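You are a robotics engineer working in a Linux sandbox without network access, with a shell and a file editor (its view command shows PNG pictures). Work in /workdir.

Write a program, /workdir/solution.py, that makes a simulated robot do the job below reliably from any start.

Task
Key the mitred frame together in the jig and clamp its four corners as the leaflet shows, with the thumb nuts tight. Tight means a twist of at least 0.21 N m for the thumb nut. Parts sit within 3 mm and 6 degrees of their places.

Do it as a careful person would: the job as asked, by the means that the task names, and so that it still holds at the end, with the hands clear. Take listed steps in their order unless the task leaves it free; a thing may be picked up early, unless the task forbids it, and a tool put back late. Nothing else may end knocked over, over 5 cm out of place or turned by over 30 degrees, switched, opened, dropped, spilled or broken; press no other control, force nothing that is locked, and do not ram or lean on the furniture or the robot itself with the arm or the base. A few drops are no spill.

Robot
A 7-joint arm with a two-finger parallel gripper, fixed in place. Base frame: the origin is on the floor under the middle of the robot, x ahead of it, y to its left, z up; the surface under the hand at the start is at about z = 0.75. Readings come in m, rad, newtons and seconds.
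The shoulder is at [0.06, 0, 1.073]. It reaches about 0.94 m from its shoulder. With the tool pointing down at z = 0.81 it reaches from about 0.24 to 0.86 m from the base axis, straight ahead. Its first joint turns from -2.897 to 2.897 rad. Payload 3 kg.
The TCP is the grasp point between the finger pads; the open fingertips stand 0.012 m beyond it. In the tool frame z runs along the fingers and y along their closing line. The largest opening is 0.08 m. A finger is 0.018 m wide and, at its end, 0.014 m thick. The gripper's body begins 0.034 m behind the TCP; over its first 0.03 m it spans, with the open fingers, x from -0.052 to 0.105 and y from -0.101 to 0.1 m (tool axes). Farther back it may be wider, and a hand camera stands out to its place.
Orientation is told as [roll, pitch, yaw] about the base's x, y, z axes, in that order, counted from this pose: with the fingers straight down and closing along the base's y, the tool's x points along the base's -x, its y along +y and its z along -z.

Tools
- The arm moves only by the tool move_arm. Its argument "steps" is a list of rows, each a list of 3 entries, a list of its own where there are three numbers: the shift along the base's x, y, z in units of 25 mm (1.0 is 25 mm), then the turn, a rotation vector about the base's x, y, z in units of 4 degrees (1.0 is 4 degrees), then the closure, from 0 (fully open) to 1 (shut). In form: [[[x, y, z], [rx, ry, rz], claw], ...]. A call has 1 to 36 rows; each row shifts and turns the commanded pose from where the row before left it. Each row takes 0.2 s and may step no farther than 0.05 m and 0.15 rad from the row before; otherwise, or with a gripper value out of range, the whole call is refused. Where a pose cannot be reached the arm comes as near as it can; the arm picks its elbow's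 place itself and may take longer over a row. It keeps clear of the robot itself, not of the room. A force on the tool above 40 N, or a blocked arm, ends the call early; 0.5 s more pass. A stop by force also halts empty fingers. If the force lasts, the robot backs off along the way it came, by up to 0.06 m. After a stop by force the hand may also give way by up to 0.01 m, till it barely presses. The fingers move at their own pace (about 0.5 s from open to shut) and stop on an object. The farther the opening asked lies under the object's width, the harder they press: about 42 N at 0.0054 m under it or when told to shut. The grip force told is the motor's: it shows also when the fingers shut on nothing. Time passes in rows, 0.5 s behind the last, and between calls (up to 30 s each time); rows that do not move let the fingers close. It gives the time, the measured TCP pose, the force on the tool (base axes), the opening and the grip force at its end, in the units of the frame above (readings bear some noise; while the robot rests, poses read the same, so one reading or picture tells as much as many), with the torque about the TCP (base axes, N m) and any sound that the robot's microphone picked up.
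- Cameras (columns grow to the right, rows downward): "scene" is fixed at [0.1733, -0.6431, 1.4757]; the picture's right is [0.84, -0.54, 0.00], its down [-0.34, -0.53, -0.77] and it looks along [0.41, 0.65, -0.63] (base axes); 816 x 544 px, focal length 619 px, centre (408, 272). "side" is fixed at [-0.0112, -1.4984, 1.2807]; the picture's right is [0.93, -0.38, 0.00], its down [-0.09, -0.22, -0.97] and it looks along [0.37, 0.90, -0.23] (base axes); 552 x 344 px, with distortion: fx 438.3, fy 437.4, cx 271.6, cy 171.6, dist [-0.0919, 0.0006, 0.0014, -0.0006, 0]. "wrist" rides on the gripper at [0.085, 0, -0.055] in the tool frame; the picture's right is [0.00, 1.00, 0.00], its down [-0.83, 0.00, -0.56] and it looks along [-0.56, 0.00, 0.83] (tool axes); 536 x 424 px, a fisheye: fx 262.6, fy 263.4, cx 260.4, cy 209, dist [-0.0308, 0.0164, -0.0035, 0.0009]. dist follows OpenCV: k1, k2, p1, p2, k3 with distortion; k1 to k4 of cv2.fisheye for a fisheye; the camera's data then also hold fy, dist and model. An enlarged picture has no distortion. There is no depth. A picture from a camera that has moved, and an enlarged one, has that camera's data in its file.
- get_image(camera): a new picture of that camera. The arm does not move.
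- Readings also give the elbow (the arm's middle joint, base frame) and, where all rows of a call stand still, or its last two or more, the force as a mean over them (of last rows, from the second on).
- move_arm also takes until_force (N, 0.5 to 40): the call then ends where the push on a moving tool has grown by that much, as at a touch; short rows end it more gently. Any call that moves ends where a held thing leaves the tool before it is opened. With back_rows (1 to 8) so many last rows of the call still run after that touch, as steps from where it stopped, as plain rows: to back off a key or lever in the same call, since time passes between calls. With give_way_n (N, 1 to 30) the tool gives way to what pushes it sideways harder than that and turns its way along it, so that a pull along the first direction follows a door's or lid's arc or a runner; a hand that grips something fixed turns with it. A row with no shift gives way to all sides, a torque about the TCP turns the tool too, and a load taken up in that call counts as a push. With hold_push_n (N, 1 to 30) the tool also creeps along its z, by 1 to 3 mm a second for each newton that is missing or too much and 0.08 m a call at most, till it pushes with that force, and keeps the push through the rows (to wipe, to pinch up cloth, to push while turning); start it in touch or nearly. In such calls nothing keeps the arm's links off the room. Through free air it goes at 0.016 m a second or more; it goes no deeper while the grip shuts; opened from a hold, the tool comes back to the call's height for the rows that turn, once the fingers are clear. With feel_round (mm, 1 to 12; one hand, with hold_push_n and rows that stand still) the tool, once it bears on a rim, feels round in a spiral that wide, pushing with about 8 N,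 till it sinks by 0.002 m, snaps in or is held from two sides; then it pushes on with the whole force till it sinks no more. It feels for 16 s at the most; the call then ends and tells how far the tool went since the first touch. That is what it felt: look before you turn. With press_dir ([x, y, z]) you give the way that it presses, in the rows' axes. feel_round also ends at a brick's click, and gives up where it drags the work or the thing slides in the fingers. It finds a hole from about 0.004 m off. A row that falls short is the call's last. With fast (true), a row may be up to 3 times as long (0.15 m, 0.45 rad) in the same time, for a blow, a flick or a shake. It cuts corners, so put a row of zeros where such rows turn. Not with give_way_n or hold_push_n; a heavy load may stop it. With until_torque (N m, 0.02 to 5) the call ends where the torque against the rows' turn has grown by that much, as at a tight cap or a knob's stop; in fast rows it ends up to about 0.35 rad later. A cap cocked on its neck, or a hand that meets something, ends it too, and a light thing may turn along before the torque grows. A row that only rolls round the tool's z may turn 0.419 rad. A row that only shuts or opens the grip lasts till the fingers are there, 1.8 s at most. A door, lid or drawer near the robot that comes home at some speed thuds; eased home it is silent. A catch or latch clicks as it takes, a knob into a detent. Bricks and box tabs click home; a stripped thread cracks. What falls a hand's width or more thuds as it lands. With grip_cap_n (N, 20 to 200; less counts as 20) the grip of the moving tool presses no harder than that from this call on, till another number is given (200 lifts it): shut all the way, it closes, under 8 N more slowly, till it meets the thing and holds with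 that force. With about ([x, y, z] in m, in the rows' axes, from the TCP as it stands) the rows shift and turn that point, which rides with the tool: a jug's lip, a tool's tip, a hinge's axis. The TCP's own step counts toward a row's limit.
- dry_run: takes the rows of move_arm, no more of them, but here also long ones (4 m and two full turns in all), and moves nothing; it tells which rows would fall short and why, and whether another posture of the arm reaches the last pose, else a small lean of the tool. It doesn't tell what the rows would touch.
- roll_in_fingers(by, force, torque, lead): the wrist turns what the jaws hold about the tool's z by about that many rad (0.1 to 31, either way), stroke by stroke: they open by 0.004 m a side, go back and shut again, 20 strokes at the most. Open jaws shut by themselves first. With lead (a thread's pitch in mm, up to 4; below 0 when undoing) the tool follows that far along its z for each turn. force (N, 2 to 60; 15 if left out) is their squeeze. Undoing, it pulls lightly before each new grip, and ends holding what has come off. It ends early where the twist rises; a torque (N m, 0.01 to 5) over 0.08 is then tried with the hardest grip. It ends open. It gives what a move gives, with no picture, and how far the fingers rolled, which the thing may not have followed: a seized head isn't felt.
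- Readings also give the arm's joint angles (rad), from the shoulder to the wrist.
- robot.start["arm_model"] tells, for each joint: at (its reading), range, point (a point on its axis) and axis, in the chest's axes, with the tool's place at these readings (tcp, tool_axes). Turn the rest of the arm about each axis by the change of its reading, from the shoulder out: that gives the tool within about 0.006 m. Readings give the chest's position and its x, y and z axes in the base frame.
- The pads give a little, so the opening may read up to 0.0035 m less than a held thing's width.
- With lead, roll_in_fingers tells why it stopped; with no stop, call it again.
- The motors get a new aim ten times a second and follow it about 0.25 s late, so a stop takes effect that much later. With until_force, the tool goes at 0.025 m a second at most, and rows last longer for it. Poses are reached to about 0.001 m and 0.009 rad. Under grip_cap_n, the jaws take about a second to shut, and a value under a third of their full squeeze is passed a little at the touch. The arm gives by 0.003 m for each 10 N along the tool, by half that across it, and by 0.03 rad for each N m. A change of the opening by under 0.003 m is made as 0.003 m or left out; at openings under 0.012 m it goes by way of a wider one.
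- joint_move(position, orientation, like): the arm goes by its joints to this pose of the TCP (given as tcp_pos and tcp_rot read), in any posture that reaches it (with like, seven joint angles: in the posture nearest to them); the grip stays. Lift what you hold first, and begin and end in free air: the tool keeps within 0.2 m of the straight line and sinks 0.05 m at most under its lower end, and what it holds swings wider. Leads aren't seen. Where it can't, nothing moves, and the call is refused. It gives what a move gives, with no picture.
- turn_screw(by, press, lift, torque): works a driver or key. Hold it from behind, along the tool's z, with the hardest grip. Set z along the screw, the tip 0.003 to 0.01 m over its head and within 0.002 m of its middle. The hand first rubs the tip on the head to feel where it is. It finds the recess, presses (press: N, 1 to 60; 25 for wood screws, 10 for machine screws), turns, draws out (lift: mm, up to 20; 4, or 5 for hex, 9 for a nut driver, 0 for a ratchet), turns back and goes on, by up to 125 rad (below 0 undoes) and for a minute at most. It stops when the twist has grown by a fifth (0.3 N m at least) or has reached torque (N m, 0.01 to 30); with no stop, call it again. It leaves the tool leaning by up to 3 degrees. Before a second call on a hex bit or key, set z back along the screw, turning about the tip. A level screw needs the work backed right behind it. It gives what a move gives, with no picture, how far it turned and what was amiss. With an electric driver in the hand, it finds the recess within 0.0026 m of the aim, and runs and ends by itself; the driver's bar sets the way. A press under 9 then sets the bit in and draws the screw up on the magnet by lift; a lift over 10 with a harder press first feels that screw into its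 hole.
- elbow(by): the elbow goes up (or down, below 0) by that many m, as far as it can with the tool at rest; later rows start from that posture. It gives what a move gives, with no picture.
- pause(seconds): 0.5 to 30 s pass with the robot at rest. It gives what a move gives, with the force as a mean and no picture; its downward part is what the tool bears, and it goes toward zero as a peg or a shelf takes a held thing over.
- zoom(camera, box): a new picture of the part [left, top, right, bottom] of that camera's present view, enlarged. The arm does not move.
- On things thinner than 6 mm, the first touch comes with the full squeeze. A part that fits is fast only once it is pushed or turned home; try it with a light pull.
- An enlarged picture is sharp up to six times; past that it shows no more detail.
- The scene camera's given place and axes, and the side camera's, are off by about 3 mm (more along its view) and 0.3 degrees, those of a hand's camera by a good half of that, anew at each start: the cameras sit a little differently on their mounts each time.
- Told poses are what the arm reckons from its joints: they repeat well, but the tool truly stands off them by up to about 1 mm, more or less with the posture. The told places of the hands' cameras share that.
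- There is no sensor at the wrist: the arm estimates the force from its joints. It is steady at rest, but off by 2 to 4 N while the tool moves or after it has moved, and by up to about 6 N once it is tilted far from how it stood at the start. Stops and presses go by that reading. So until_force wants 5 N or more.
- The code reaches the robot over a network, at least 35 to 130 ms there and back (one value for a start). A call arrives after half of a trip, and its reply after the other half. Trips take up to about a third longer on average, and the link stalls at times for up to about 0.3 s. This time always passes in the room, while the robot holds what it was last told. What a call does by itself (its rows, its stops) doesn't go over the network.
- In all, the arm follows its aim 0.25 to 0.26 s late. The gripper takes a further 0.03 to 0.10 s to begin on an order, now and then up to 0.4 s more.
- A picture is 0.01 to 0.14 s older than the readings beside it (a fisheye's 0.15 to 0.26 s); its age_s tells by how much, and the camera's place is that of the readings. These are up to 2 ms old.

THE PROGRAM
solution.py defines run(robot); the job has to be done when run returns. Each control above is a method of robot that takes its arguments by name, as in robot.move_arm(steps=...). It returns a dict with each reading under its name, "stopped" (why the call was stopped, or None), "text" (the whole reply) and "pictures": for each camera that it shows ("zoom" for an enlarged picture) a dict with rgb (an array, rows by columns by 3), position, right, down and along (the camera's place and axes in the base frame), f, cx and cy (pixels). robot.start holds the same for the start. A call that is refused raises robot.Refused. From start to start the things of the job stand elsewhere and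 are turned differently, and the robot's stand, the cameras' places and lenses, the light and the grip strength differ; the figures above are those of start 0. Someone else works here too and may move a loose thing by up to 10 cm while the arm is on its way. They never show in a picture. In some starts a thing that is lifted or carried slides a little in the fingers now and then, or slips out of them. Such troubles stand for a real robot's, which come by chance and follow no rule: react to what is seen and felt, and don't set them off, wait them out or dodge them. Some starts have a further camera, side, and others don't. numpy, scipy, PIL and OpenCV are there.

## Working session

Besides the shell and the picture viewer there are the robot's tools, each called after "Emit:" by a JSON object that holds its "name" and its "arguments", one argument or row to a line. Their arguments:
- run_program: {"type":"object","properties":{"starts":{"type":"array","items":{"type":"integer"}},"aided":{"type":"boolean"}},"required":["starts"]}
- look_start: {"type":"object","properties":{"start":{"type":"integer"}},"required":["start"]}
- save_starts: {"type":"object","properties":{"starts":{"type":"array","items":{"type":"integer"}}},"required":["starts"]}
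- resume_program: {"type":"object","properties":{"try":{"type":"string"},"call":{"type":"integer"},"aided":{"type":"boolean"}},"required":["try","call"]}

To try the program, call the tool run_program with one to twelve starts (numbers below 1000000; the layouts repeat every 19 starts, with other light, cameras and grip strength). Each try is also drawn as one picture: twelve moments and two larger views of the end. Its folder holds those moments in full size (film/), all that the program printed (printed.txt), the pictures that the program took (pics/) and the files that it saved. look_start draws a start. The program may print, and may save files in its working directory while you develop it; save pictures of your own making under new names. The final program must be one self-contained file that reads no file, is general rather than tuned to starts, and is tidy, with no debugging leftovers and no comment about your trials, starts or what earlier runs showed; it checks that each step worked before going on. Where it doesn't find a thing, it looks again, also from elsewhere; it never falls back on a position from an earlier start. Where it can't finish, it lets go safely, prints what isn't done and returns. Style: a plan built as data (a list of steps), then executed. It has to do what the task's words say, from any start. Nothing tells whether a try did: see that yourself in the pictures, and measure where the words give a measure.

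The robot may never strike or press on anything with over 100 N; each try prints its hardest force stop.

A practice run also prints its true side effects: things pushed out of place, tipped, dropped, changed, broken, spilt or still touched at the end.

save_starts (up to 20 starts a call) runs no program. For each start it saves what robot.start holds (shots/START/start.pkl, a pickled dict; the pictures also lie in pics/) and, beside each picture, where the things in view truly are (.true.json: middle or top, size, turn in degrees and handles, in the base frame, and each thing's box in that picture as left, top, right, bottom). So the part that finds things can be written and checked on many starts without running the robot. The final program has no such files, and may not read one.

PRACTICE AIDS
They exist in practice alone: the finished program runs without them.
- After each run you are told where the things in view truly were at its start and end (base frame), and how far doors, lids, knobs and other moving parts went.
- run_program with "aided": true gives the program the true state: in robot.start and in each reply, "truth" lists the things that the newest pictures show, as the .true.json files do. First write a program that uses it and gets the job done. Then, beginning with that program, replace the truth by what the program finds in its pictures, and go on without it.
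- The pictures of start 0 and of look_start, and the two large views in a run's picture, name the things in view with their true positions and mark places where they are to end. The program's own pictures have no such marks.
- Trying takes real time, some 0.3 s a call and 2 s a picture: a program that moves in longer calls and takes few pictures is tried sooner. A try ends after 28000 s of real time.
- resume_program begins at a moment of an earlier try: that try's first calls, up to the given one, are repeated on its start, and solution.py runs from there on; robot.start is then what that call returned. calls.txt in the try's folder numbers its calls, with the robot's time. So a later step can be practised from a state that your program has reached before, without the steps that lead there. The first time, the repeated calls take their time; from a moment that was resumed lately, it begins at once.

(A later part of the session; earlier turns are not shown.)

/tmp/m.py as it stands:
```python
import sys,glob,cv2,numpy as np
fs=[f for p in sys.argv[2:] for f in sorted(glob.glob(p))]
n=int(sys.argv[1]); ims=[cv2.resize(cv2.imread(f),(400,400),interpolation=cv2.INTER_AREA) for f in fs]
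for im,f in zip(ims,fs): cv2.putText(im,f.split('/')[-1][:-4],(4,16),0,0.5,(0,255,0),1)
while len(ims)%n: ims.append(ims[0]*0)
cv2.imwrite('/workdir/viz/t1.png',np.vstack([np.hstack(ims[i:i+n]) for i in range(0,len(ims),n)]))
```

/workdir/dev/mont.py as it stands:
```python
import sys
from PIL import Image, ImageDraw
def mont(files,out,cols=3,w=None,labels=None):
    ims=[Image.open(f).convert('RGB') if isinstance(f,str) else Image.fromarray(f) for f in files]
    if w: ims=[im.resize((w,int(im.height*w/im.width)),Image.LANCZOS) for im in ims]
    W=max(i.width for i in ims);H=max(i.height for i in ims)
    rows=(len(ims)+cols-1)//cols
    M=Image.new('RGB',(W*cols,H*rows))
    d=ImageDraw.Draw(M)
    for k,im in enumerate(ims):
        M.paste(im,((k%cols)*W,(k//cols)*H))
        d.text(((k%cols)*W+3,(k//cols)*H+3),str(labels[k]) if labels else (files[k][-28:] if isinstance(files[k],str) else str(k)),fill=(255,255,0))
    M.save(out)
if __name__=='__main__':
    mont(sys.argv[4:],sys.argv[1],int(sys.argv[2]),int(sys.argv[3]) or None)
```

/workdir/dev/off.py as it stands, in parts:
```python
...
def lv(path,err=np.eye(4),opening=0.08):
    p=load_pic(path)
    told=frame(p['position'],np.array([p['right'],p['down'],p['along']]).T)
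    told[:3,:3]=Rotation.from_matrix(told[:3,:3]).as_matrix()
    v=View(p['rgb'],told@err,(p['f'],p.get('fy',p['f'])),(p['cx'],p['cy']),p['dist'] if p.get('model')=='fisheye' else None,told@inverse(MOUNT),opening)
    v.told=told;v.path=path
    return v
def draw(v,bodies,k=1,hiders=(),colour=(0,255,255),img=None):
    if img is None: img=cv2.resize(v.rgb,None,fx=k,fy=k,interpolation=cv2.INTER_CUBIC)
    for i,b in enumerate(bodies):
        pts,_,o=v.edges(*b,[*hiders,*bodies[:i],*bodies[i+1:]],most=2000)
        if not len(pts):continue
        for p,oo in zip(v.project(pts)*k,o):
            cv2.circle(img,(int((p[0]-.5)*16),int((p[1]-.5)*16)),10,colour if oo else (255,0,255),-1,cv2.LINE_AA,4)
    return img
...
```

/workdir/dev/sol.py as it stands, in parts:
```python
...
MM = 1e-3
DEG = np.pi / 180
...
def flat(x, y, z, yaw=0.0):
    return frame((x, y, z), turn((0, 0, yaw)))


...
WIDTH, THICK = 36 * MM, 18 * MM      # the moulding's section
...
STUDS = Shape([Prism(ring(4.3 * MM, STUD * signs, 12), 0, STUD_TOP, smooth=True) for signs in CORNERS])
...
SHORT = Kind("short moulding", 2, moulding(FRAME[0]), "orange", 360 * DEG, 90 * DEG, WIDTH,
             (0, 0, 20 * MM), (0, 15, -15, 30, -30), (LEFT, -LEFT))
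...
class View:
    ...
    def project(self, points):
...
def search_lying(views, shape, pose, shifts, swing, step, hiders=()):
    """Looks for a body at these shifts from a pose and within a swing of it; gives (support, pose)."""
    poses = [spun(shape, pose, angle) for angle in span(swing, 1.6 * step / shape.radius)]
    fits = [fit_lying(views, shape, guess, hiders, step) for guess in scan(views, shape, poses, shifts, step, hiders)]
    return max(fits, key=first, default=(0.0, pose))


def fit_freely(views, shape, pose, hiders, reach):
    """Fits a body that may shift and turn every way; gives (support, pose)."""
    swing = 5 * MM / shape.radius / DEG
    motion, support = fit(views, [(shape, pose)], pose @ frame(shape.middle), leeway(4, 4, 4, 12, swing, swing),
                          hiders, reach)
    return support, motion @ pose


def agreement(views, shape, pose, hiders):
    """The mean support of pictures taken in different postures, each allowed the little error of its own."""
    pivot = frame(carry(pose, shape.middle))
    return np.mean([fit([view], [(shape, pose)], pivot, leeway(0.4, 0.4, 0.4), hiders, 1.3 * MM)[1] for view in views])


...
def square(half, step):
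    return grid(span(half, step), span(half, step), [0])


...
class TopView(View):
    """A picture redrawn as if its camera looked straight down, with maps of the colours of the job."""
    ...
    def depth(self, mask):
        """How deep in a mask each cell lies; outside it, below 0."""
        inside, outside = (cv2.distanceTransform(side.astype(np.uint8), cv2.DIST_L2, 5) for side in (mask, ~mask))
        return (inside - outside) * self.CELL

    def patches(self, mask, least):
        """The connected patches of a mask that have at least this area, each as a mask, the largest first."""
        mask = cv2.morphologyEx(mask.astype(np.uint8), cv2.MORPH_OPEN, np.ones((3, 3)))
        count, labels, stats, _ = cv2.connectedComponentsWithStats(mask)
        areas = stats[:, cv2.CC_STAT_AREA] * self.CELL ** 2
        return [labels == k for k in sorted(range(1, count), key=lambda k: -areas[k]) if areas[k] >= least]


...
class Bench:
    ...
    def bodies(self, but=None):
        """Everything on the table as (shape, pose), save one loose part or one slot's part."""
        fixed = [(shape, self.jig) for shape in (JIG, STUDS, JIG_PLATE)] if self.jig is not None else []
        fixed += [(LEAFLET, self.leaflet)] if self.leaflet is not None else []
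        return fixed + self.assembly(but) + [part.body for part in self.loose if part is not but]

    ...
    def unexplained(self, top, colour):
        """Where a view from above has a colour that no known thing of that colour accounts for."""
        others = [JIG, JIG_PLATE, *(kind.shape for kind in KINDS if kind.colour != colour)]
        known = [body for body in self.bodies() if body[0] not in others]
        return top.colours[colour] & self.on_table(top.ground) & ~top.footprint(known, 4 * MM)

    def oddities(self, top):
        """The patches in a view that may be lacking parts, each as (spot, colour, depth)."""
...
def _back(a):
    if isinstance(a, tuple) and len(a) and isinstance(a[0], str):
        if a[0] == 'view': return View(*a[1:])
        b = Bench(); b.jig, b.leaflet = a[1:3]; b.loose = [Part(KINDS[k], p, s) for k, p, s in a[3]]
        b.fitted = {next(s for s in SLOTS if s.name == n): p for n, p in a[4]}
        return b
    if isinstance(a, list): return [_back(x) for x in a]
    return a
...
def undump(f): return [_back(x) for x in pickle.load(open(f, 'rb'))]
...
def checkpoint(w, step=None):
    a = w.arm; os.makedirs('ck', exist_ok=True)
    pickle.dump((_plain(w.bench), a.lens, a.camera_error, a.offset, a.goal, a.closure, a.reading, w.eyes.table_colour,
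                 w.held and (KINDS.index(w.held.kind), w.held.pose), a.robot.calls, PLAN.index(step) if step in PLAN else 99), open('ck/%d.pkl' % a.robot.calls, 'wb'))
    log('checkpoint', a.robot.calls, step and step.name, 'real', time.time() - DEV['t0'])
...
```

View /workdir/runs/031_start43/film.png

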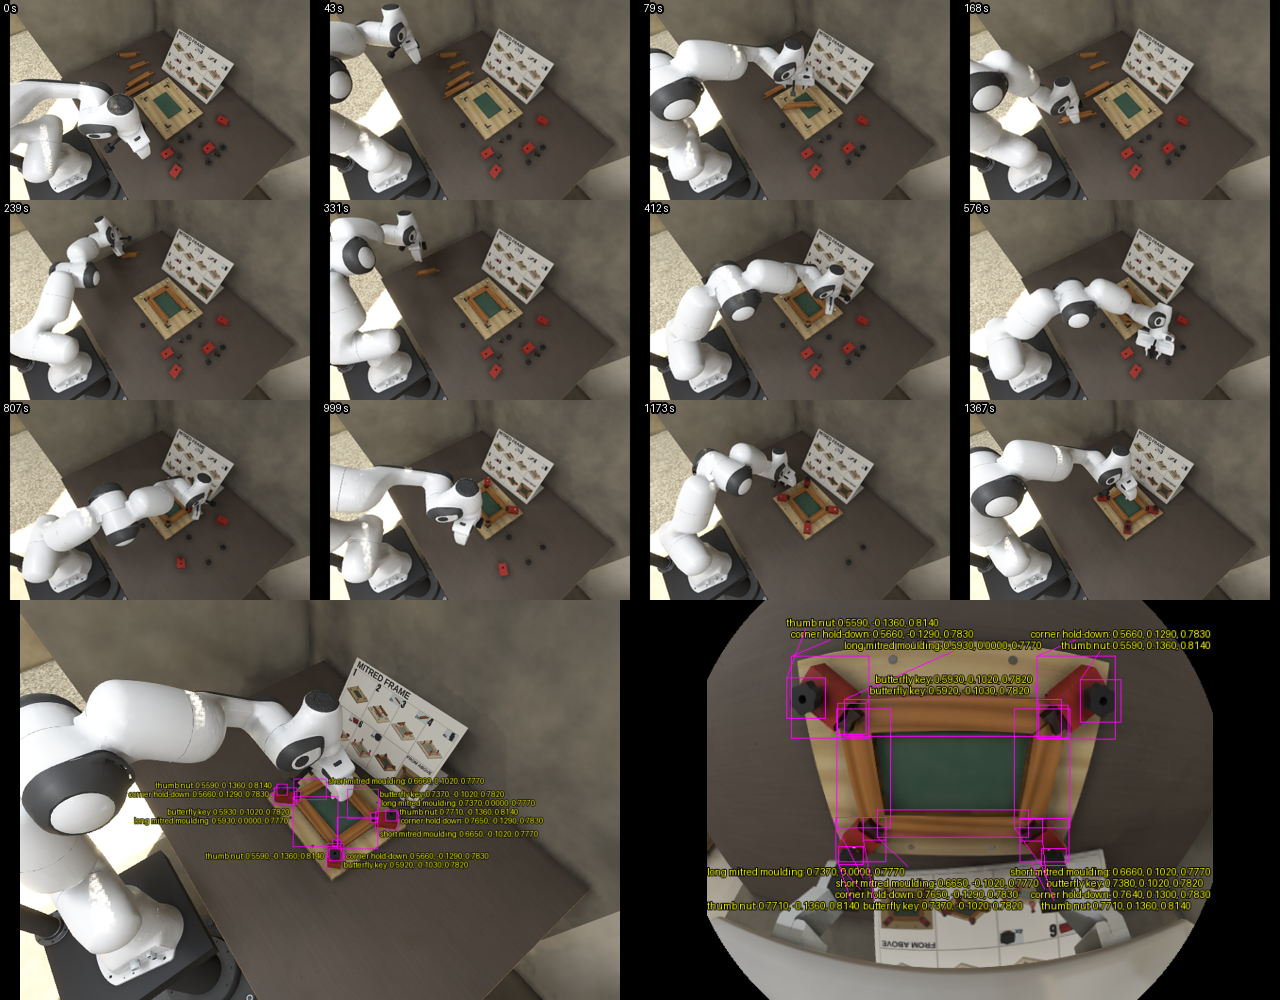

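```bash
cd /workdir; ls runs/031_start43/snaps | sed -n 20,70p; cat runs/031_start43/printed.txt | head -40
```

```text
020_00084_stray_0.69.jpg
021_00084_stray_0.69.jpg
022_00119_pin.jpg
023_00148_stray_0.66.jpg
024_00148_stray_0.66.jpg
025_00148_stray_0.66.jpg
026_00168_pin.jpg
027_00180_sight.jpg
028_00181_sight.jpg
029_00186_check.jpg
030_00190_pin.jpg
031_00201_sight.jpg
032_00202_sight.jpg
033_00204_sight.jpg
034_00208_check.jpg
035_00212_pin.jpg
036_00225_sight.jpg
037_00227_sight.jpg
038_00232_check.jpg
039_00238_pin.jpg
040_00270_stray_0.87.jpg
041_00270_stray_0.87.jpg
042_00270_stray_0.87.jpg
043_00275_pin.jpg
044_00289_id_0.96.jpg
045_00303_stray_0.78.jpg
046_00303_stray_0.78.jpg
047_00303_stray_0.78.jpg
048_00314_pin.jpg
049_00341_stray_0.83.jpg
050_00341_stray_0.83.jpg
051_00341_stray_0.83.jpg
052_00351_pin.jpg
053_00363_sight.jpg
054_00365_sight.jpg
055_00366_sight.jpg
056_00371_check.jpg
057_00375_pin.jpg
058_00386_sight.jpg
059_00388_sight.jpg
060_00389_sight.jpg
061_00391_sight.jpg
062_00392_sight.jpg
063_00397_check.jpg
064_00401_pin.jpg
065_00412_sight.jpg
066_00414_sight.jpg
067_00415_sight.jpg
068_00420_check.jpg
069_00428_pin.jpg
070_00444_sight.jpg
fit the far long moulding: the long moulding slipped out of the fingers
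fit the right short moulding: the short moulding slipped out of the fingers
fit the near right butterfly key: the butterfly key slipped out of the fingers
fit the far left hold-down: the hold-down slipped out of the fingers
fit the far right hold-down: the hold-down slipped out of the fingers
screw on the far right thumb nut: the thumb nut slipped out of the fingers
screw on the far right thumb nut: the thumb nut slipped out of the fingers
Done.
```

```bash
cd /workdir; python3 - <<'E'
import cv2,numpy as np
d='runs/031_start43/'
a=cv2.imread(d+'pics/908_wrist.png')[30:300,90:450]
a=cv2.resize(a,None,fx=3.2,fy=3.2,interpolation=cv2.INTER_CUBIC)
cv2.imwrite('viz/t2.png',a)
E
python3 /tmp/m.py 3 'runs/031_start43/snaps/04[0-2]*' 'runs/031_start43/snaps/04[5-7]*' 
```

```text
(no output)
```

View /workdir/viz/t2.png

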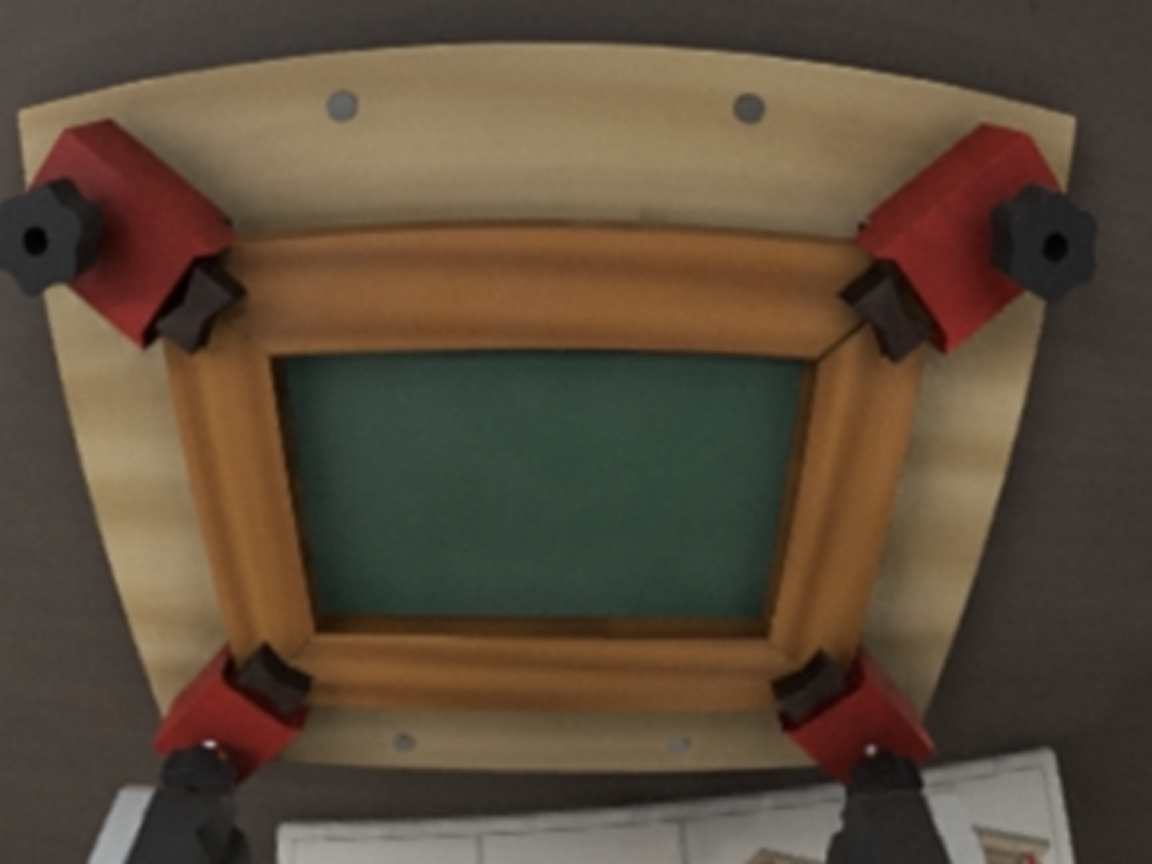

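View /workdir/viz/t1.png

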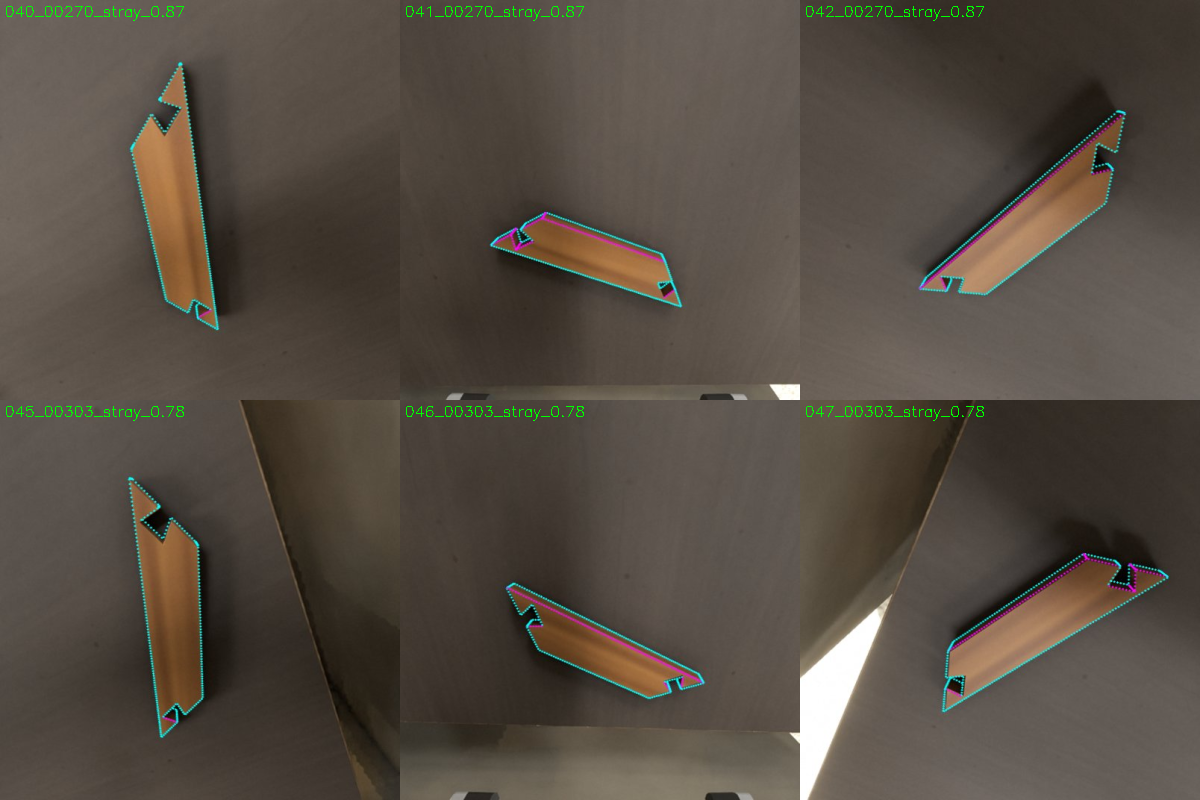

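```bash
cd /workdir; for s in 41 52; do echo == $s; grep -n "DROPPED short" -A28 runs/031_start$s/log.txt | grep -v "  still" | cut -c1-230 | head -40; done; cat dev/off.py; cat dev/t_stray.py
```

```text
== 41
115: 144.3 DROPPED short moulding lean 2.971 jig axes [-0.0103,0.0952,0.061]
116- 144.3 SETBACK fit the right short moulding the short moulding slipped out of the fingers
117- 147.3   patch dark [0.572,-0.1348,0.765] 93 butterfly key 0.119 0.279
118- 147.3   patch dark [0.572,-0.1348,0.765] 93 thumb nut 0.123 0.620
121- 153.7   patch dark [0.5674,-0.1357,0.765] 128 butterfly key 0.158 0.429
122- 153.7   patch dark [0.5674,-0.1357,0.765] 128 thumb nut 0.160 0.565
123- 158.1   patch dark [0.6666,0.2352,0.765] 1312 butterfly key 0.199 0.340
124- 158.1   patch dark [0.6666,0.2352,0.765] 1312 thumb nut 0.222 0.480
125- 158.1   patch dark [0.7,0.1797,0.765] 168 butterfly key 0.237 0.194
126- 158.1   patch dark [0.7,0.1797,0.765] 168 thumb nut 0.092 0.443
127- 158.1   patch dark [0.7852,0.1353,0.765] 149 butterfly key 0.205 0.494
128- 158.1   patch dark [0.7852,0.1353,0.765] 149 thumb nut 0.071 0.473
140- 171.3   patch dark [0.5817,-0.1321,0.765] 102 butterfly key 0.222 0.526
141- 171.3   patch dark [0.5817,-0.1321,0.765] 102 thumb nut 0.080 0.371
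142- 171.3 oddities []
== 52
131: 170.0 DROPPED short moulding lean 0.658 jig axes [0.001,0.0738,0.0557]
132- 170.0 SETBACK fit the right short moulding the short moulding slipped out of the fingers
133- 172.9   patch dark [0.8238,0.0236,0.765] 1504 butterfly key 0.200 0.095
134- 172.9   patch dark [0.8238,0.0236,0.765] 1504 thumb nut 0.164 0.700
137- 175.6   patch dark [0.8244,0.0105,0.765] 1548 butterfly key 0.198 0.770
138- 175.6   patch dark [0.8244,0.0105,0.765] 1548 thumb nut 0.109 0.809
139- 175.6   patch dark [0.8135,-0.293,0.765] 191 butterfly key 0.264 0.753
140- 175.6   patch dark [0.8135,-0.293,0.765] 191 thumb nut 0.131 0.526
143- 184.1   patch dark [0.6627,0.1885,0.765] 1133 butterfly key 0.194 0.192
144- 184.1   patch dark [0.6627,0.1885,0.765] 1133 thumb nut 0.196 0.441
145- 184.1   patch dark [0.6707,0.1344,0.765] 340 butterfly key 0.228 0.097
146- 184.1   patch dark [0.6707,0.1344,0.765] 340 thumb nut 0.127 0.449
147- 187.7   patch dark [0.5781,0.1874,0.765] 393 butterfly key 0.147 0.337
148- 187.7   patch dark [0.5781,0.1874,0.765] 393 thumb nut 0.092 0.348
156- 193.7   patch dark [0.8232,-0.0457,0.765] 1213 butterfly key 0.174 0.216
157- 193.7   patch dark [0.8232,-0.0457,0.765] 1213 thumb nut 0.104 0.418
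import sys,glob,time,json
sys.path.insert(0,'/workdir/dev')
from sol import *
from common import load_pic,load_start
from mont import mont
from PIL import Image
np.set_printoptions(precision=3,suppress=True,linewidth=160)
def lv(path,err=np.eye(4),opening=0.08):
    p=load_pic(path)
    told=frame(p['position'],np.array([p['right'],p['down'],p['along']]).T)
    told[:3,:3]=Rotation.from_matrix(told[:3,:3]).as_matrix()
    v=View(p['rgb'],told@err,(p['f'],p.get('fy',p['f'])),(p['cx'],p['cy']),p['dist'] if p.get('model')=='fisheye' else None,told@inverse(MOUNT),opening)
    v.told=told;v.path=path
    return v
def draw(v,bodies,k=1,hiders=(),colour=(0,255,255),img=None):
    if img is None: img=cv2.resize(v.rgb,None,fx=k,fy=k,interpolation=cv2.INTER_CUBIC)
    for i,b in enumerate(bodies):
        pts,_,o=v.edges(*b,[*hiders,*bodies[:i],*bodies[i+1:]],most=2000)
        if not len(pts):continue
        for p,oo in zip(v.project(pts)*k,o):
            cv2.circle(img,(int((p[0]-.5)*16),int((p[1]-.5)*16)),10,colour if oo else (255,0,255),-1,cv2.LINE_AA,4)
    return img
def masks(t):
    img=t.rgb.copy()//2
    for n,c in dict(red=(255,0,0),orange=(255,160,0),green=(0,255,0),white=(255,255,255),dark=(0,120,255)).items():
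        img[t.colours[n]]=c
    img[~t.valid]//=3
    return img
NAMES={'long mitred moulding':LONG,'short mitred moulding':SHORT,'butterfly key':KEY,'corner hold-down':HOLD_DOWN,'thumb nut':NUT}
def truth(s):
    out=[]
    for t in load_start(s%19)[1]:
        k=NAMES.get(t['name'])
        if k: out.append(Part(k,flat(*t['centre'][:2],0.75,t['yaw']*DEG)@frame(-k.shape.middle*[1,1,0])))
    return out
def match(kind,pose,tr):
    c=carry(pose,kind.shape.middle)
    return any(p.kind is kind and np.linalg.norm((p.middle-c)[:2])<0.007 and abs(wrap(yaw_of(p.pose)-yaw_of(pose),kind.period))<8*DEG for p in tr)
import sol
def bench_at(f):
    return sol._back(pickle.load(open(f,'rb'))[0])
from off import *
import sol
for f in [f for p in sys.argv[1:] for f in sorted(glob.glob('/workdir/runs/'+p+'*stray.pkl'))]:
    src,tc,views,spot,ks,bench=undump(f)
    tops=[TopView(v,tc) for v in src]
    out=[]
    sol.log=lambda *a,**k: out.append(a)
    t=time.time(); make_out(tops,views,spot,[KINDS[k] for k in ks],bench)
    print(f.split('/')[-3][1:].replace('_start','s'),f.split('/')[-1][:3],'%.0fs'%(time.time()-t),out[-1][1][:5],'%.2f'%out[-1][2],sol._f(out[-1][3].round(3)),'2nd %.2f'%max([0]+[float(a[2]) for a in out[:-1] if a[4] and abs(abs(a[3][2])-abs(out[-1][5][2]))>0.1]),flush=True)
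```

```bash
cd /workdir; for s in 41 52; do grep -n "checkpoint" runs/031_start$s/log.txt | tail -3; awk '$0 ~ /get_image/' runs/031_start$s/calls.txt | awk '{print}' | sed -n 1,400p | awk -F'[ ]+' '{print}' | grep -E " (14[4-9]|15[0-9]|16[0-9]|17[0-9]|18[0-9]|19[0-9])\.[0-9]" | head -16; done; head -3 runs/031_start41/calls.txt; cat /tmp/m.py
```

```text
91: 100.3 checkpoint 82 fit the left short moulding real 85.615
110: 124.4 checkpoint 100 fit the right short moulding real 103.619
1070:1104.8 checkpoint 716 move clear real 808.097
112 147.4 s get_image
115 150.2 s get_image
117 153.7 s get_image
120 158.1 s get_image
125 162.2 s get_image
127 167.9 s get_image
129 171.3 s get_image
132 176.0 s get_image
134 178.6 s get_image
136 182.1 s get_image
138 186.4 s get_image
140 189.4 s get_image
142 195.2 s get_image
146 199.2 s get_image
110: 129.5 checkpoint 105 fit the left short moulding real 110.304
126: 153.6 checkpoint 123 fit the right short moulding real 127.957
1168:1174.2 checkpoint 795 move clear real 909.796
115 145.7 s get_image
117 147.4 s get_image
119 148.7 s get_image
123 153.7 s get_image
125 157.3 s get_image
126 157.4 s get_image
128 158.7 s get_image
135 173.0 s get_image
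138 175.7 s get_image
142 180.0 s get_image
144 184.1 s get_image
148 187.8 s get_image
151 193.8 s get_image
154 197.6 s get_image
1 0.2 s get_image
2 7.1 s move_arm
3 7.2 s get_image
import sys,glob,cv2,numpy as np
fs=[f for p in sys.argv[2:] for f in sorted(glob.glob(p))]
n=int(sys.argv[1]); ims=[cv2.resize(cv2.imread(f),(400,400),interpolation=cv2.INTER_AREA) for f in fs]
for im,f in zip(ims,fs): cv2.putText(im,f.split('/')[-1][:-4],(4,16),0,0.5,(0,255,0),1)
while len(ims)%n: ims.append(ims[0]*0)
cv2.imwrite('/workdir/viz/t1.png',np.vstack([np.hstack(ims[i:i+n]) for i in range(0,len(ims),n)]))
```

```bash
cd /workdir; cat > dev/t_odd.py <<'E'
from off import *
import sol
rows=[]
for run,ck,pics in (('031_start41',100,(112,115,117)),('031_start52',123,(135,138,142))):
    d='/workdir/runs/'+run+'/'
    c=pickle.load(open(d+'ck/%d.pkl'%ck,'rb')); bench=sol._back(c[0]); err=c[2]; tc=c[7]
    bench.loose=[p for p in bench.loose if p.kind is not SHORT]
    row=[]
    for n in pics:
        v=lv(d+'pics/%03d_wrist.png'%n,err); top=TopView(v,tc)
        img=top.rgb.copy()
        un=bench.unexplained(top,'orange'); img[un]=(0,255,0)
        print(run,n,un.sum()*0.04,[(round(p.sum()*0.04,1),round(top.depth(p).max()*1e3)) for p in top.patches(un,1e-4)],bench.oddities(top))
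        c0=top.project(bench.jig[:3,3]).astype(int); c0=np.clip(c0,100,320)
        row.append(cv2.resize(img[c0[1]-100:c0[1]+100,c0[0]-100:c0[0]+100],(400,400),interpolation=cv2.INTER_NEAREST))
    rows.append(np.hstack(row))
Image.fromarray(np.vstack(rows)).save('/workdir/viz/t1.png')
E
dev/py dev/t_odd.py
```

```text
Traceback (most recent call last):
  File "/workdir/dev/t_odd.py", line 10, in <module>
    v=lv(d+'pics/%03d_wrist.png'%n,err); top=TopView(v,tc)
  File "/workdir/dev/off.py", line 9, in lv
    p=load_pic(path)
  File "/workdir/dev/common.py", line 11, in load_pic
    p=json.load(open(path.replace('.png','.json')))
                ~~~~^^^^^^^^^^^^^^^^^^^^^^^^^^^^^^
FileNotFoundError: [Errno 2] No such file or directory: '/workdir/runs/031_start41/pics/112_wrist.json'
```

View /workdir/viz/t1.png

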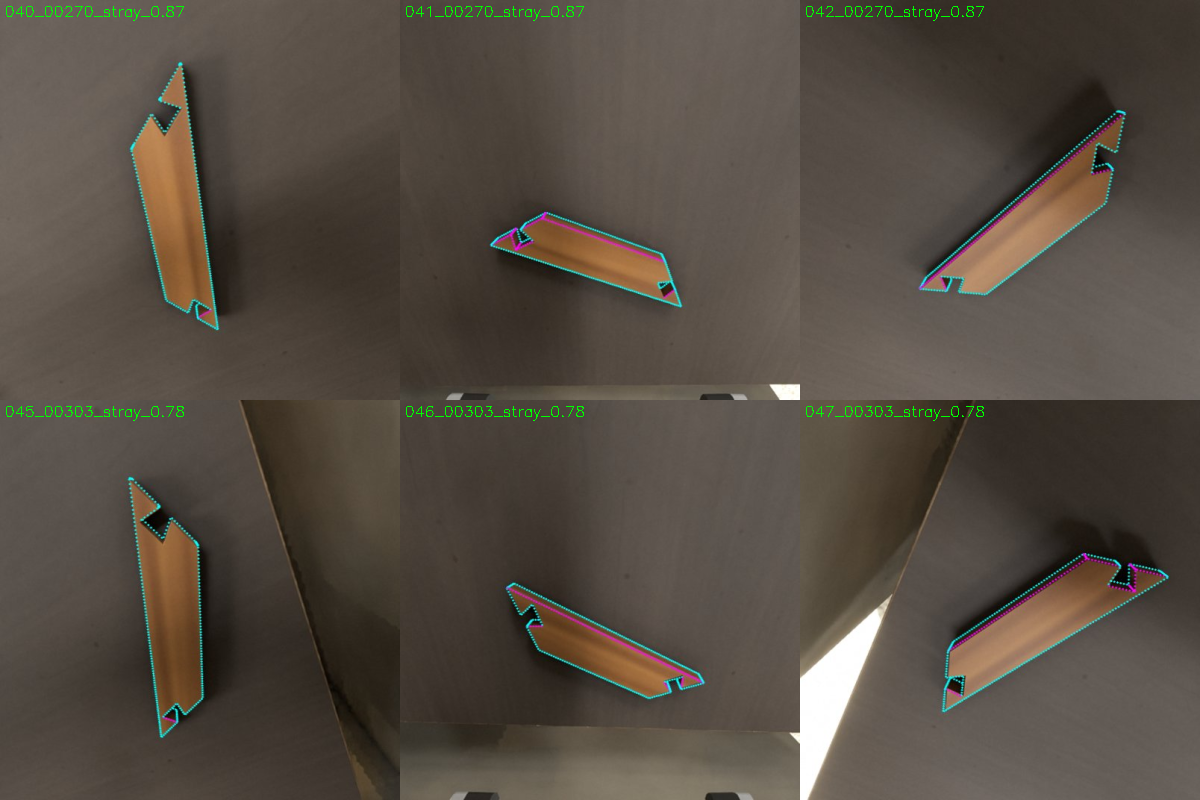

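```bash
cd /workdir; ls runs/031_start41/pics | grep png | tr '\n' ' ' | cut -c1-900; echo; ls runs/031_start52/pics | grep png | tr '\n' ' '| cut -c1-900; echo; ls runs/031_start41/dumps runs/031_start52/dumps; grep -h oddities runs/031_start41/log.txt runs/031_start52/log.txt | cut -c1-200 | head -20
```

```text
000_scene.png 000_side.png 000_wrist.png 001_wrist.png 004_wrist.png 006_wrist.png 009_wrist.png 011_wrist.png 014_wrist.png 015_zoom.png 016_zoom.png 017_zoom.png 018_zoom.png 020_wrist.png 021_zoom.png 022_zoom.png 024_zoom.png 025_zoom.png 026_zoom.png 028_wrist.png 029_zoom.png 030_zoom.png 032_zoom.png 033_zoom.png 034_zoom.png 036_wrist.png 037_zoom.png 040_wrist.png 041_zoom.png 042_zoom.png 043_zoom.png 044_zoom.png 045_zoom.png 048_wrist.png 049_zoom.png 050_zoom.png 051_zoom.png 054_wrist.png 055_wrist.png 057_wrist.png 064_wrist.png 066_wrist.png 068_wrist.png 070_wrist.png 075_wrist.png 078_wrist.png 079_wrist.png 081_wrist.png 087_wrist.png 090_wrist.png 092_wrist.png 097_wrist.png 099_wrist.png 100_wrist.png 103_wrist.png 109_wrist.png 111_wrist.png 113_wrist.png 118_wrist.png 121_wrist.png 122_wrist.png 124_wrist.png 132_wrist.png 133_zoom.png 136_wrist.png 138_wrist.png 1

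000_scene.png 000_side.png 000_wrist.png 001_wrist.png 004_wrist.png 006_wrist.png 009_wrist.png 011_wrist.png 014_wrist.png 015_zoom.png 016_zoom.png 017_zoom.png 018_zoom.png 019_zoom.png 020_zoom.png 021_zoom.png 022_zoom.png 025_wrist.png 026_zoom.png 027_zoom.png 028_zoom.png 029_zoom.png 031_wrist.png 032_zoom.png 033_zoom.png 035_zoom.png 036_zoom.png 037_zoom.png 038_zoom.png 040_wrist.png 043_wrist.png 044_zoom.png 045_zoom.png 046_zoom.png 047_zoom.png 048_zoom.png 051_wrist.png 052_zoom.png 053_wrist.png 055_wrist.png 062_wrist.png 064_wrist.png 066_wrist.png 068_wrist.png 073_wrist.png 076_wrist.png 077_wrist.png 079_wrist.png 089_wrist.png 090_zoom.png 091_zoom.png 092_zoom.png 093_zoom.png 094_zoom.png 097_wrist.png 098_zoom.png 100_wrist.png 101_zoom.png 104_wrist.png 105_zoom.png 108_wrist.png 109_wrist.png 111_wrist.png 117_wrist.png 119_wrist.png 123_wrist.png 126_wrist

runs/031_start41/dumps:
001_held.pkl
002_stray.pkl
003_stray.pkl
004_stray.pkl
005_stray.pkl
006_stray.pkl
007_stray.pkl
008_stray.pkl
009_stray.pkl

runs/031_start52/dumps:
001_stray.pkl
002_stray.pkl
003_stray.pkl
004_stray.pkl
005_stray.pkl
006_stray.pkl
007_stray.pkl
008_stray.pkl
009_stray.pkl
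010_stray.pkl
 171.3 oddities []
 199.2 oddities [((0.785), (0.137), 'orange', 16), ((0.794), (0.13), 'orange', 19)]
 260.1 oddities []
 285.6 oddities []
 313.3 oddities [((0.785), (0.137), 'orange', 16)]
 369.5 oddities []
 401.6 oddities []
 428.0 oddities [((0.785), (0.137), 'orange', 17)]
 484.6 oddities []
 509.7 oddities []
 542.9 oddities [((0.785), (0.137), 'orange', 16)]
 596.5 oddities []
 623.5 oddities []
 649.9 oddities [((0.785), (0.137), 'orange', 17)]
 704.6 oddities []
 729.8 oddities []
 757.3 oddities []
 781.2 oddities []
 808.3 oddities []
 834.6 oddities [((0.785), (0.137), 'orange', 17)]
```

```bash
cd /workdir; grep -hE "make out|oddit" runs/031_start41/log.txt | head -8 | cut -c1-200;  grep -hE "make out|oddit" runs/031_start52/log.txt | head -12 | cut -c1-200; ls runs/031_start41/snaps | grep stray | head -3; ls runs/031_start52/snaps | grep stray | head -9; python3 /tmp/m.py 3 "runs/031_start41/snaps/$(ls runs/031_start41/snaps | grep stray | head -1 | cut -c1-3 | sed 's/^/*/' | cut -c1)*_0022*stray*" "runs/031_start52/snaps/*_002[0-9][0-9]_stray*"
```

```text
 171.3 oddities []
 199.2 oddities [((0.785), (0.137), 'orange', 16), ((0.794), (0.13), 'orange', 19)]
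 215.0 make out short moulding 0.325 [0.7905,0.1213,0.785] up [0.0086,-0.9991,0.0414]
 260.1 oddities []
 285.6 oddities []
 313.3 oddities [((0.785), (0.137), 'orange', 16)]
 329.0 make out short moulding 0.418 [0.79,0.1119,0.7847] up [0.0018,-0.9987,-0.0516]
 369.5 oddities []
 109.2 make out long moulding 0.793 [0.691,0.2437,0.7598] up [-0.0005,0.0093,1.]
 197.5 oddities []
 224.6 oddities [((0.648), (0.158), 'orange', 18)]
 240.6 make out short moulding 0.284 [0.6361,0.1576,0.7754] up [-0.009,-0.0957,0.9954]
 285.3 oddities []
 310.4 oddities []
 338.2 oddities [((0.648), (0.158), 'orange', 17)]
 353.8 make out short moulding 0.296 [0.6348,0.1578,0.776] up [-0.0048,-0.0936,0.9956]
 394.9 oddities []
 422.8 oddities []
 448.9 oddities [((0.648), (0.158), 'orange', 18)]
 470.7 make out short moulding 0.281 [0.6955,0.0989,0.8019] up [-0.1636,0.163,0.973]
034_00215_stray_0.33.jpg
035_00215_stray_0.33.jpg
036_00215_stray_0.33.jpg
025_00109_stray_0.79.jpg
026_00109_stray_0.79.jpg
027_00109_stray_0.79.jpg
038_00240_stray_0.28.jpg
039_00240_stray_0.28.jpg
040_00240_stray_0.28.jpg
041_00353_stray_0.30.jpg
042_00353_stray_0.30.jpg
043_00353_stray_0.30.jpg
```

View /workdir/viz/t1.png

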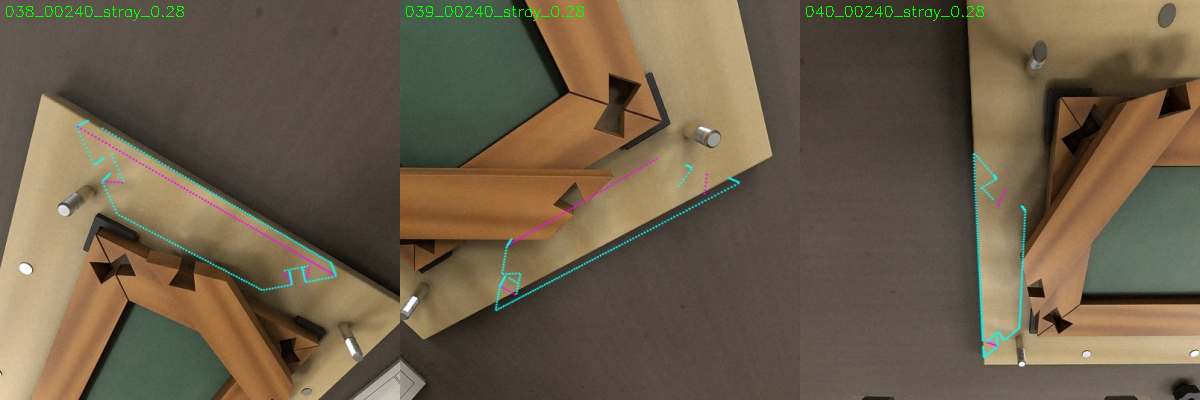

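```bash
cd /workdir; cat > dev/t_odd.py <<'E'
from off import *
import sol
rows=[]
for run,ck,t0 in (('031_start41',100,145),('031_start52',123,171)):
    d='/workdir/runs/'+run+'/'
    c=pickle.load(open(d+'ck/%d.pkl'%ck,'rb')); bench=sol._back(c[0]); err=c[2]; tc=c[7]
    bench.loose=[p for p in bench.loose if p.kind is not SHORT]
    calls=[l.split() for l in open(d+'calls.txt')]
    k=sum(1 for c in calls if c[3]=='get_image' and float(c[1])<t0)
    pics=sorted(glob.glob(d+'pics/*_wrist.png'))[1+k:][:9]
    row=[]
    for f in pics:
        v=lv(f,err); top=TopView(v,tc)
        img=top.rgb.copy()
        un=bench.unexplained(top,'orange'); img[un]=(0,255,0)
        print(run,f[-13:],round(np.linalg.norm(top.eye-bench.jig[:3,3]),2),[(round(p.sum()*0.04,1),round(top.depth(p).max()*1e3)) for p in top.patches(un,1e-4)])
        c0=top.project(bench.jig[:3,3]).astype(int); c0=np.clip(c0,100,320)
        if np.linalg.norm(top.eye-bench.jig[:3,3])<0.6: row.append(cv2.resize(img[c0[1]-100:c0[1]+100,c0[0]-100:c0[0]+100],(300,300),interpolation=cv2.INTER_NEAREST))
    rows.append(np.hstack((row+row)[:5]))
Image.fromarray(np.vstack(rows)).save('/workdir/viz/t1.png')
E
dev/py dev/t_odd.py
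```

```text
031_start41 132_wrist.png 0.36 [(np.float64(19.4), 18), (np.float64(2.2), 6)]
031_start41 136_wrist.png 0.33 [(np.float64(17.8), 16), (np.float64(4.4), 8)]
031_start41 138_wrist.png 0.49 [(np.float64(5.9), 10), (np.float64(3.9), 6)]
031_start41 142_wrist.png 0.51 [(np.float64(19.3), 18)]
031_start41 147_wrist.png 0.59 []
031_start41 150_wrist.png 0.48 []
031_start41 152_wrist.png 0.58 []
031_start41 155_wrist.png 0.27 [(np.float64(24.4), 19), (np.float64(5.6), 8)]
031_start41 158_wrist.png 0.27 [(np.float64(21.7), 16), (np.float64(11.3), 12), (np.float64(2.0), 6)]
031_start52 158_wrist.png 0.35 [(np.float64(8.7), 11), (np.float64(2.6), 8), (np.float64(2.4), 6), (np.float64(1.4), 4)]
031_start52 161_wrist.png 0.33 [(np.float64(10.6), 12), (np.float64(2.8), 8), (np.float64(2.2), 6)]
031_start52 165_wrist.png 0.49 [(np.float64(16.6), 12), (np.float64(4.8), 8)]
031_start52 168_wrist.png 0.51 [(np.float64(3.1), 6), (np.float64(2.2), 6)]
031_start52 172_wrist.png 0.59 [(np.float64(1.1), 4)]
031_start52 175_wrist.png 0.48 []
031_start52 179_wrist.png 0.58 []
031_start52 181_wrist.png 0.26 [(np.float64(19.9), 16), (np.float64(3.6), 8), (np.float64(1.7), 4)]
031_start52 184_wrist.png 0.27 [(np.float64(23.6), 18), (np.float64(2.4), 6)]
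```

View /workdir/viz/t1.png

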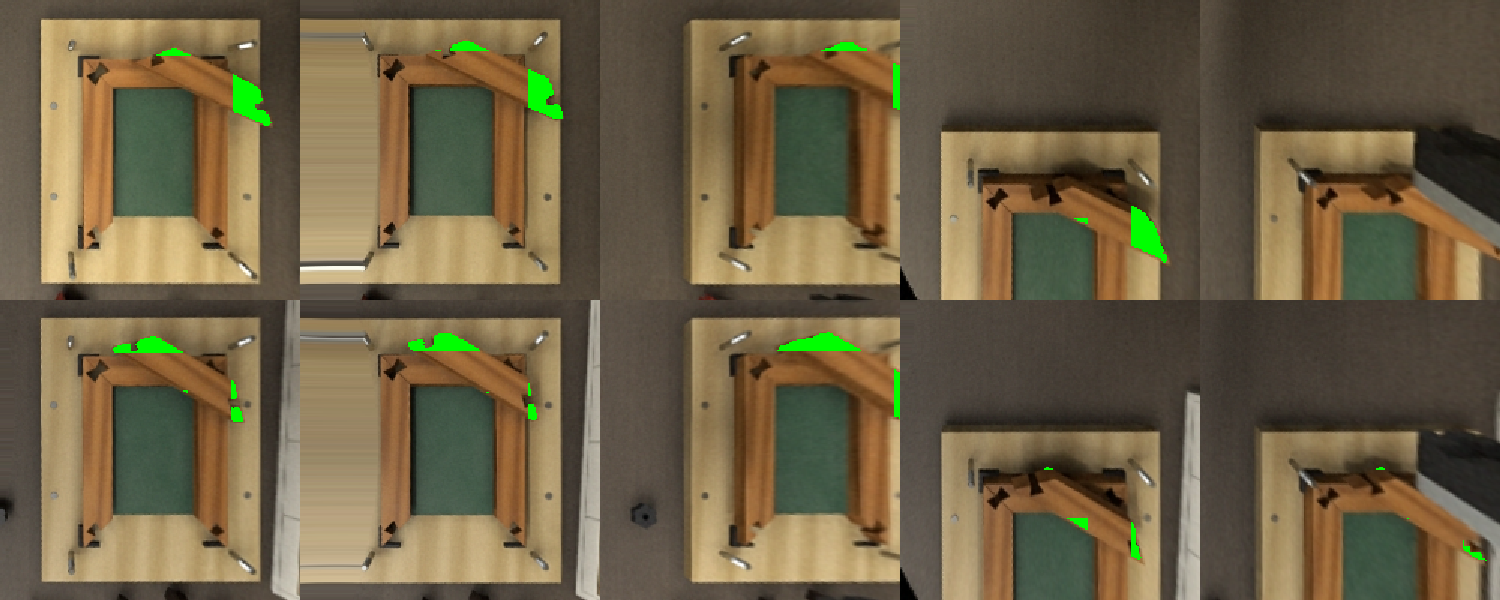

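```bash
cd /workdir; cat > dev/t_top.py <<'E'
from off import *
import sol
ims=[]
for run,at,yaw in (('031_start41',(0.721,0.143),-25),('031_start52',(0.696,0.098),-30)):
    f=sorted(glob.glob('/workdir/runs/'+run+'/dumps/*stray.pkl'))[1]
    src,tc,views,spot,ks,bench=undump(f)
    hid=[b for b in bench.bodies() if b[0] in (STUDS,)]
    for name,vs in (('zoom',views),('wide',src)):
        best=(0,None)
        for y in (yaw,yaw+180):
            g=flat(*at,bench.jig[2,3]+THICK,y*DEG)
            s,p=search_lying(vs,SHORT.shape,g,square(0.006,0.002),0.1,0.002,hid)
            s,p=fit_freely(vs,SHORT.shape,p,hid,2*MM)
            a=agreement(vs,SHORT.shape,p,hid)
            print(run,name,y,round(s,2),round(a,2),p[:3,3],p[2,:3])
            best=max(best,(a,p),key=first)
        ims.append(np.hstack([cv2.resize(draw(v,[(SHORT.shape,best[1])],1),(400,330)) for v in vs]))
Image.fromarray(np.vstack(ims)).save('/workdir/viz/t1.png')
E
dev/py dev/t_top.py
```

```text
031_start41 zoom -25 0.85 0.86 [0.722 0.144 0.786] [0.008 0.006 1.   ]
031_start41 zoom 155 0.47 0.49 [0.717 0.147 0.786] [-0.008 -0.006  1.   ]
031_start41 wide -25 0.68 0.68 [0.722 0.144 0.786] [0.003 0.011 1.   ]
031_start41 wide 155 0.36 0.36 [0.716 0.147 0.786] [-0.009 -0.012  1.   ]
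031_start52 zoom -30 0.81 0.86 [0.696 0.1   0.786] [-0.004  0.008  1.   ]
031_start52 zoom 150 0.48 0.48 [0.697 0.099 0.786] [-0.003 -0.012  1.   ]
031_start52 wide -30 0.7 0.71 [0.696 0.1   0.786] [-0.001  0.009  1.   ]
031_start52 wide 150 0.38 0.38 [0.702 0.096 0.786] [-0.008 -0.009  1.   ]
```

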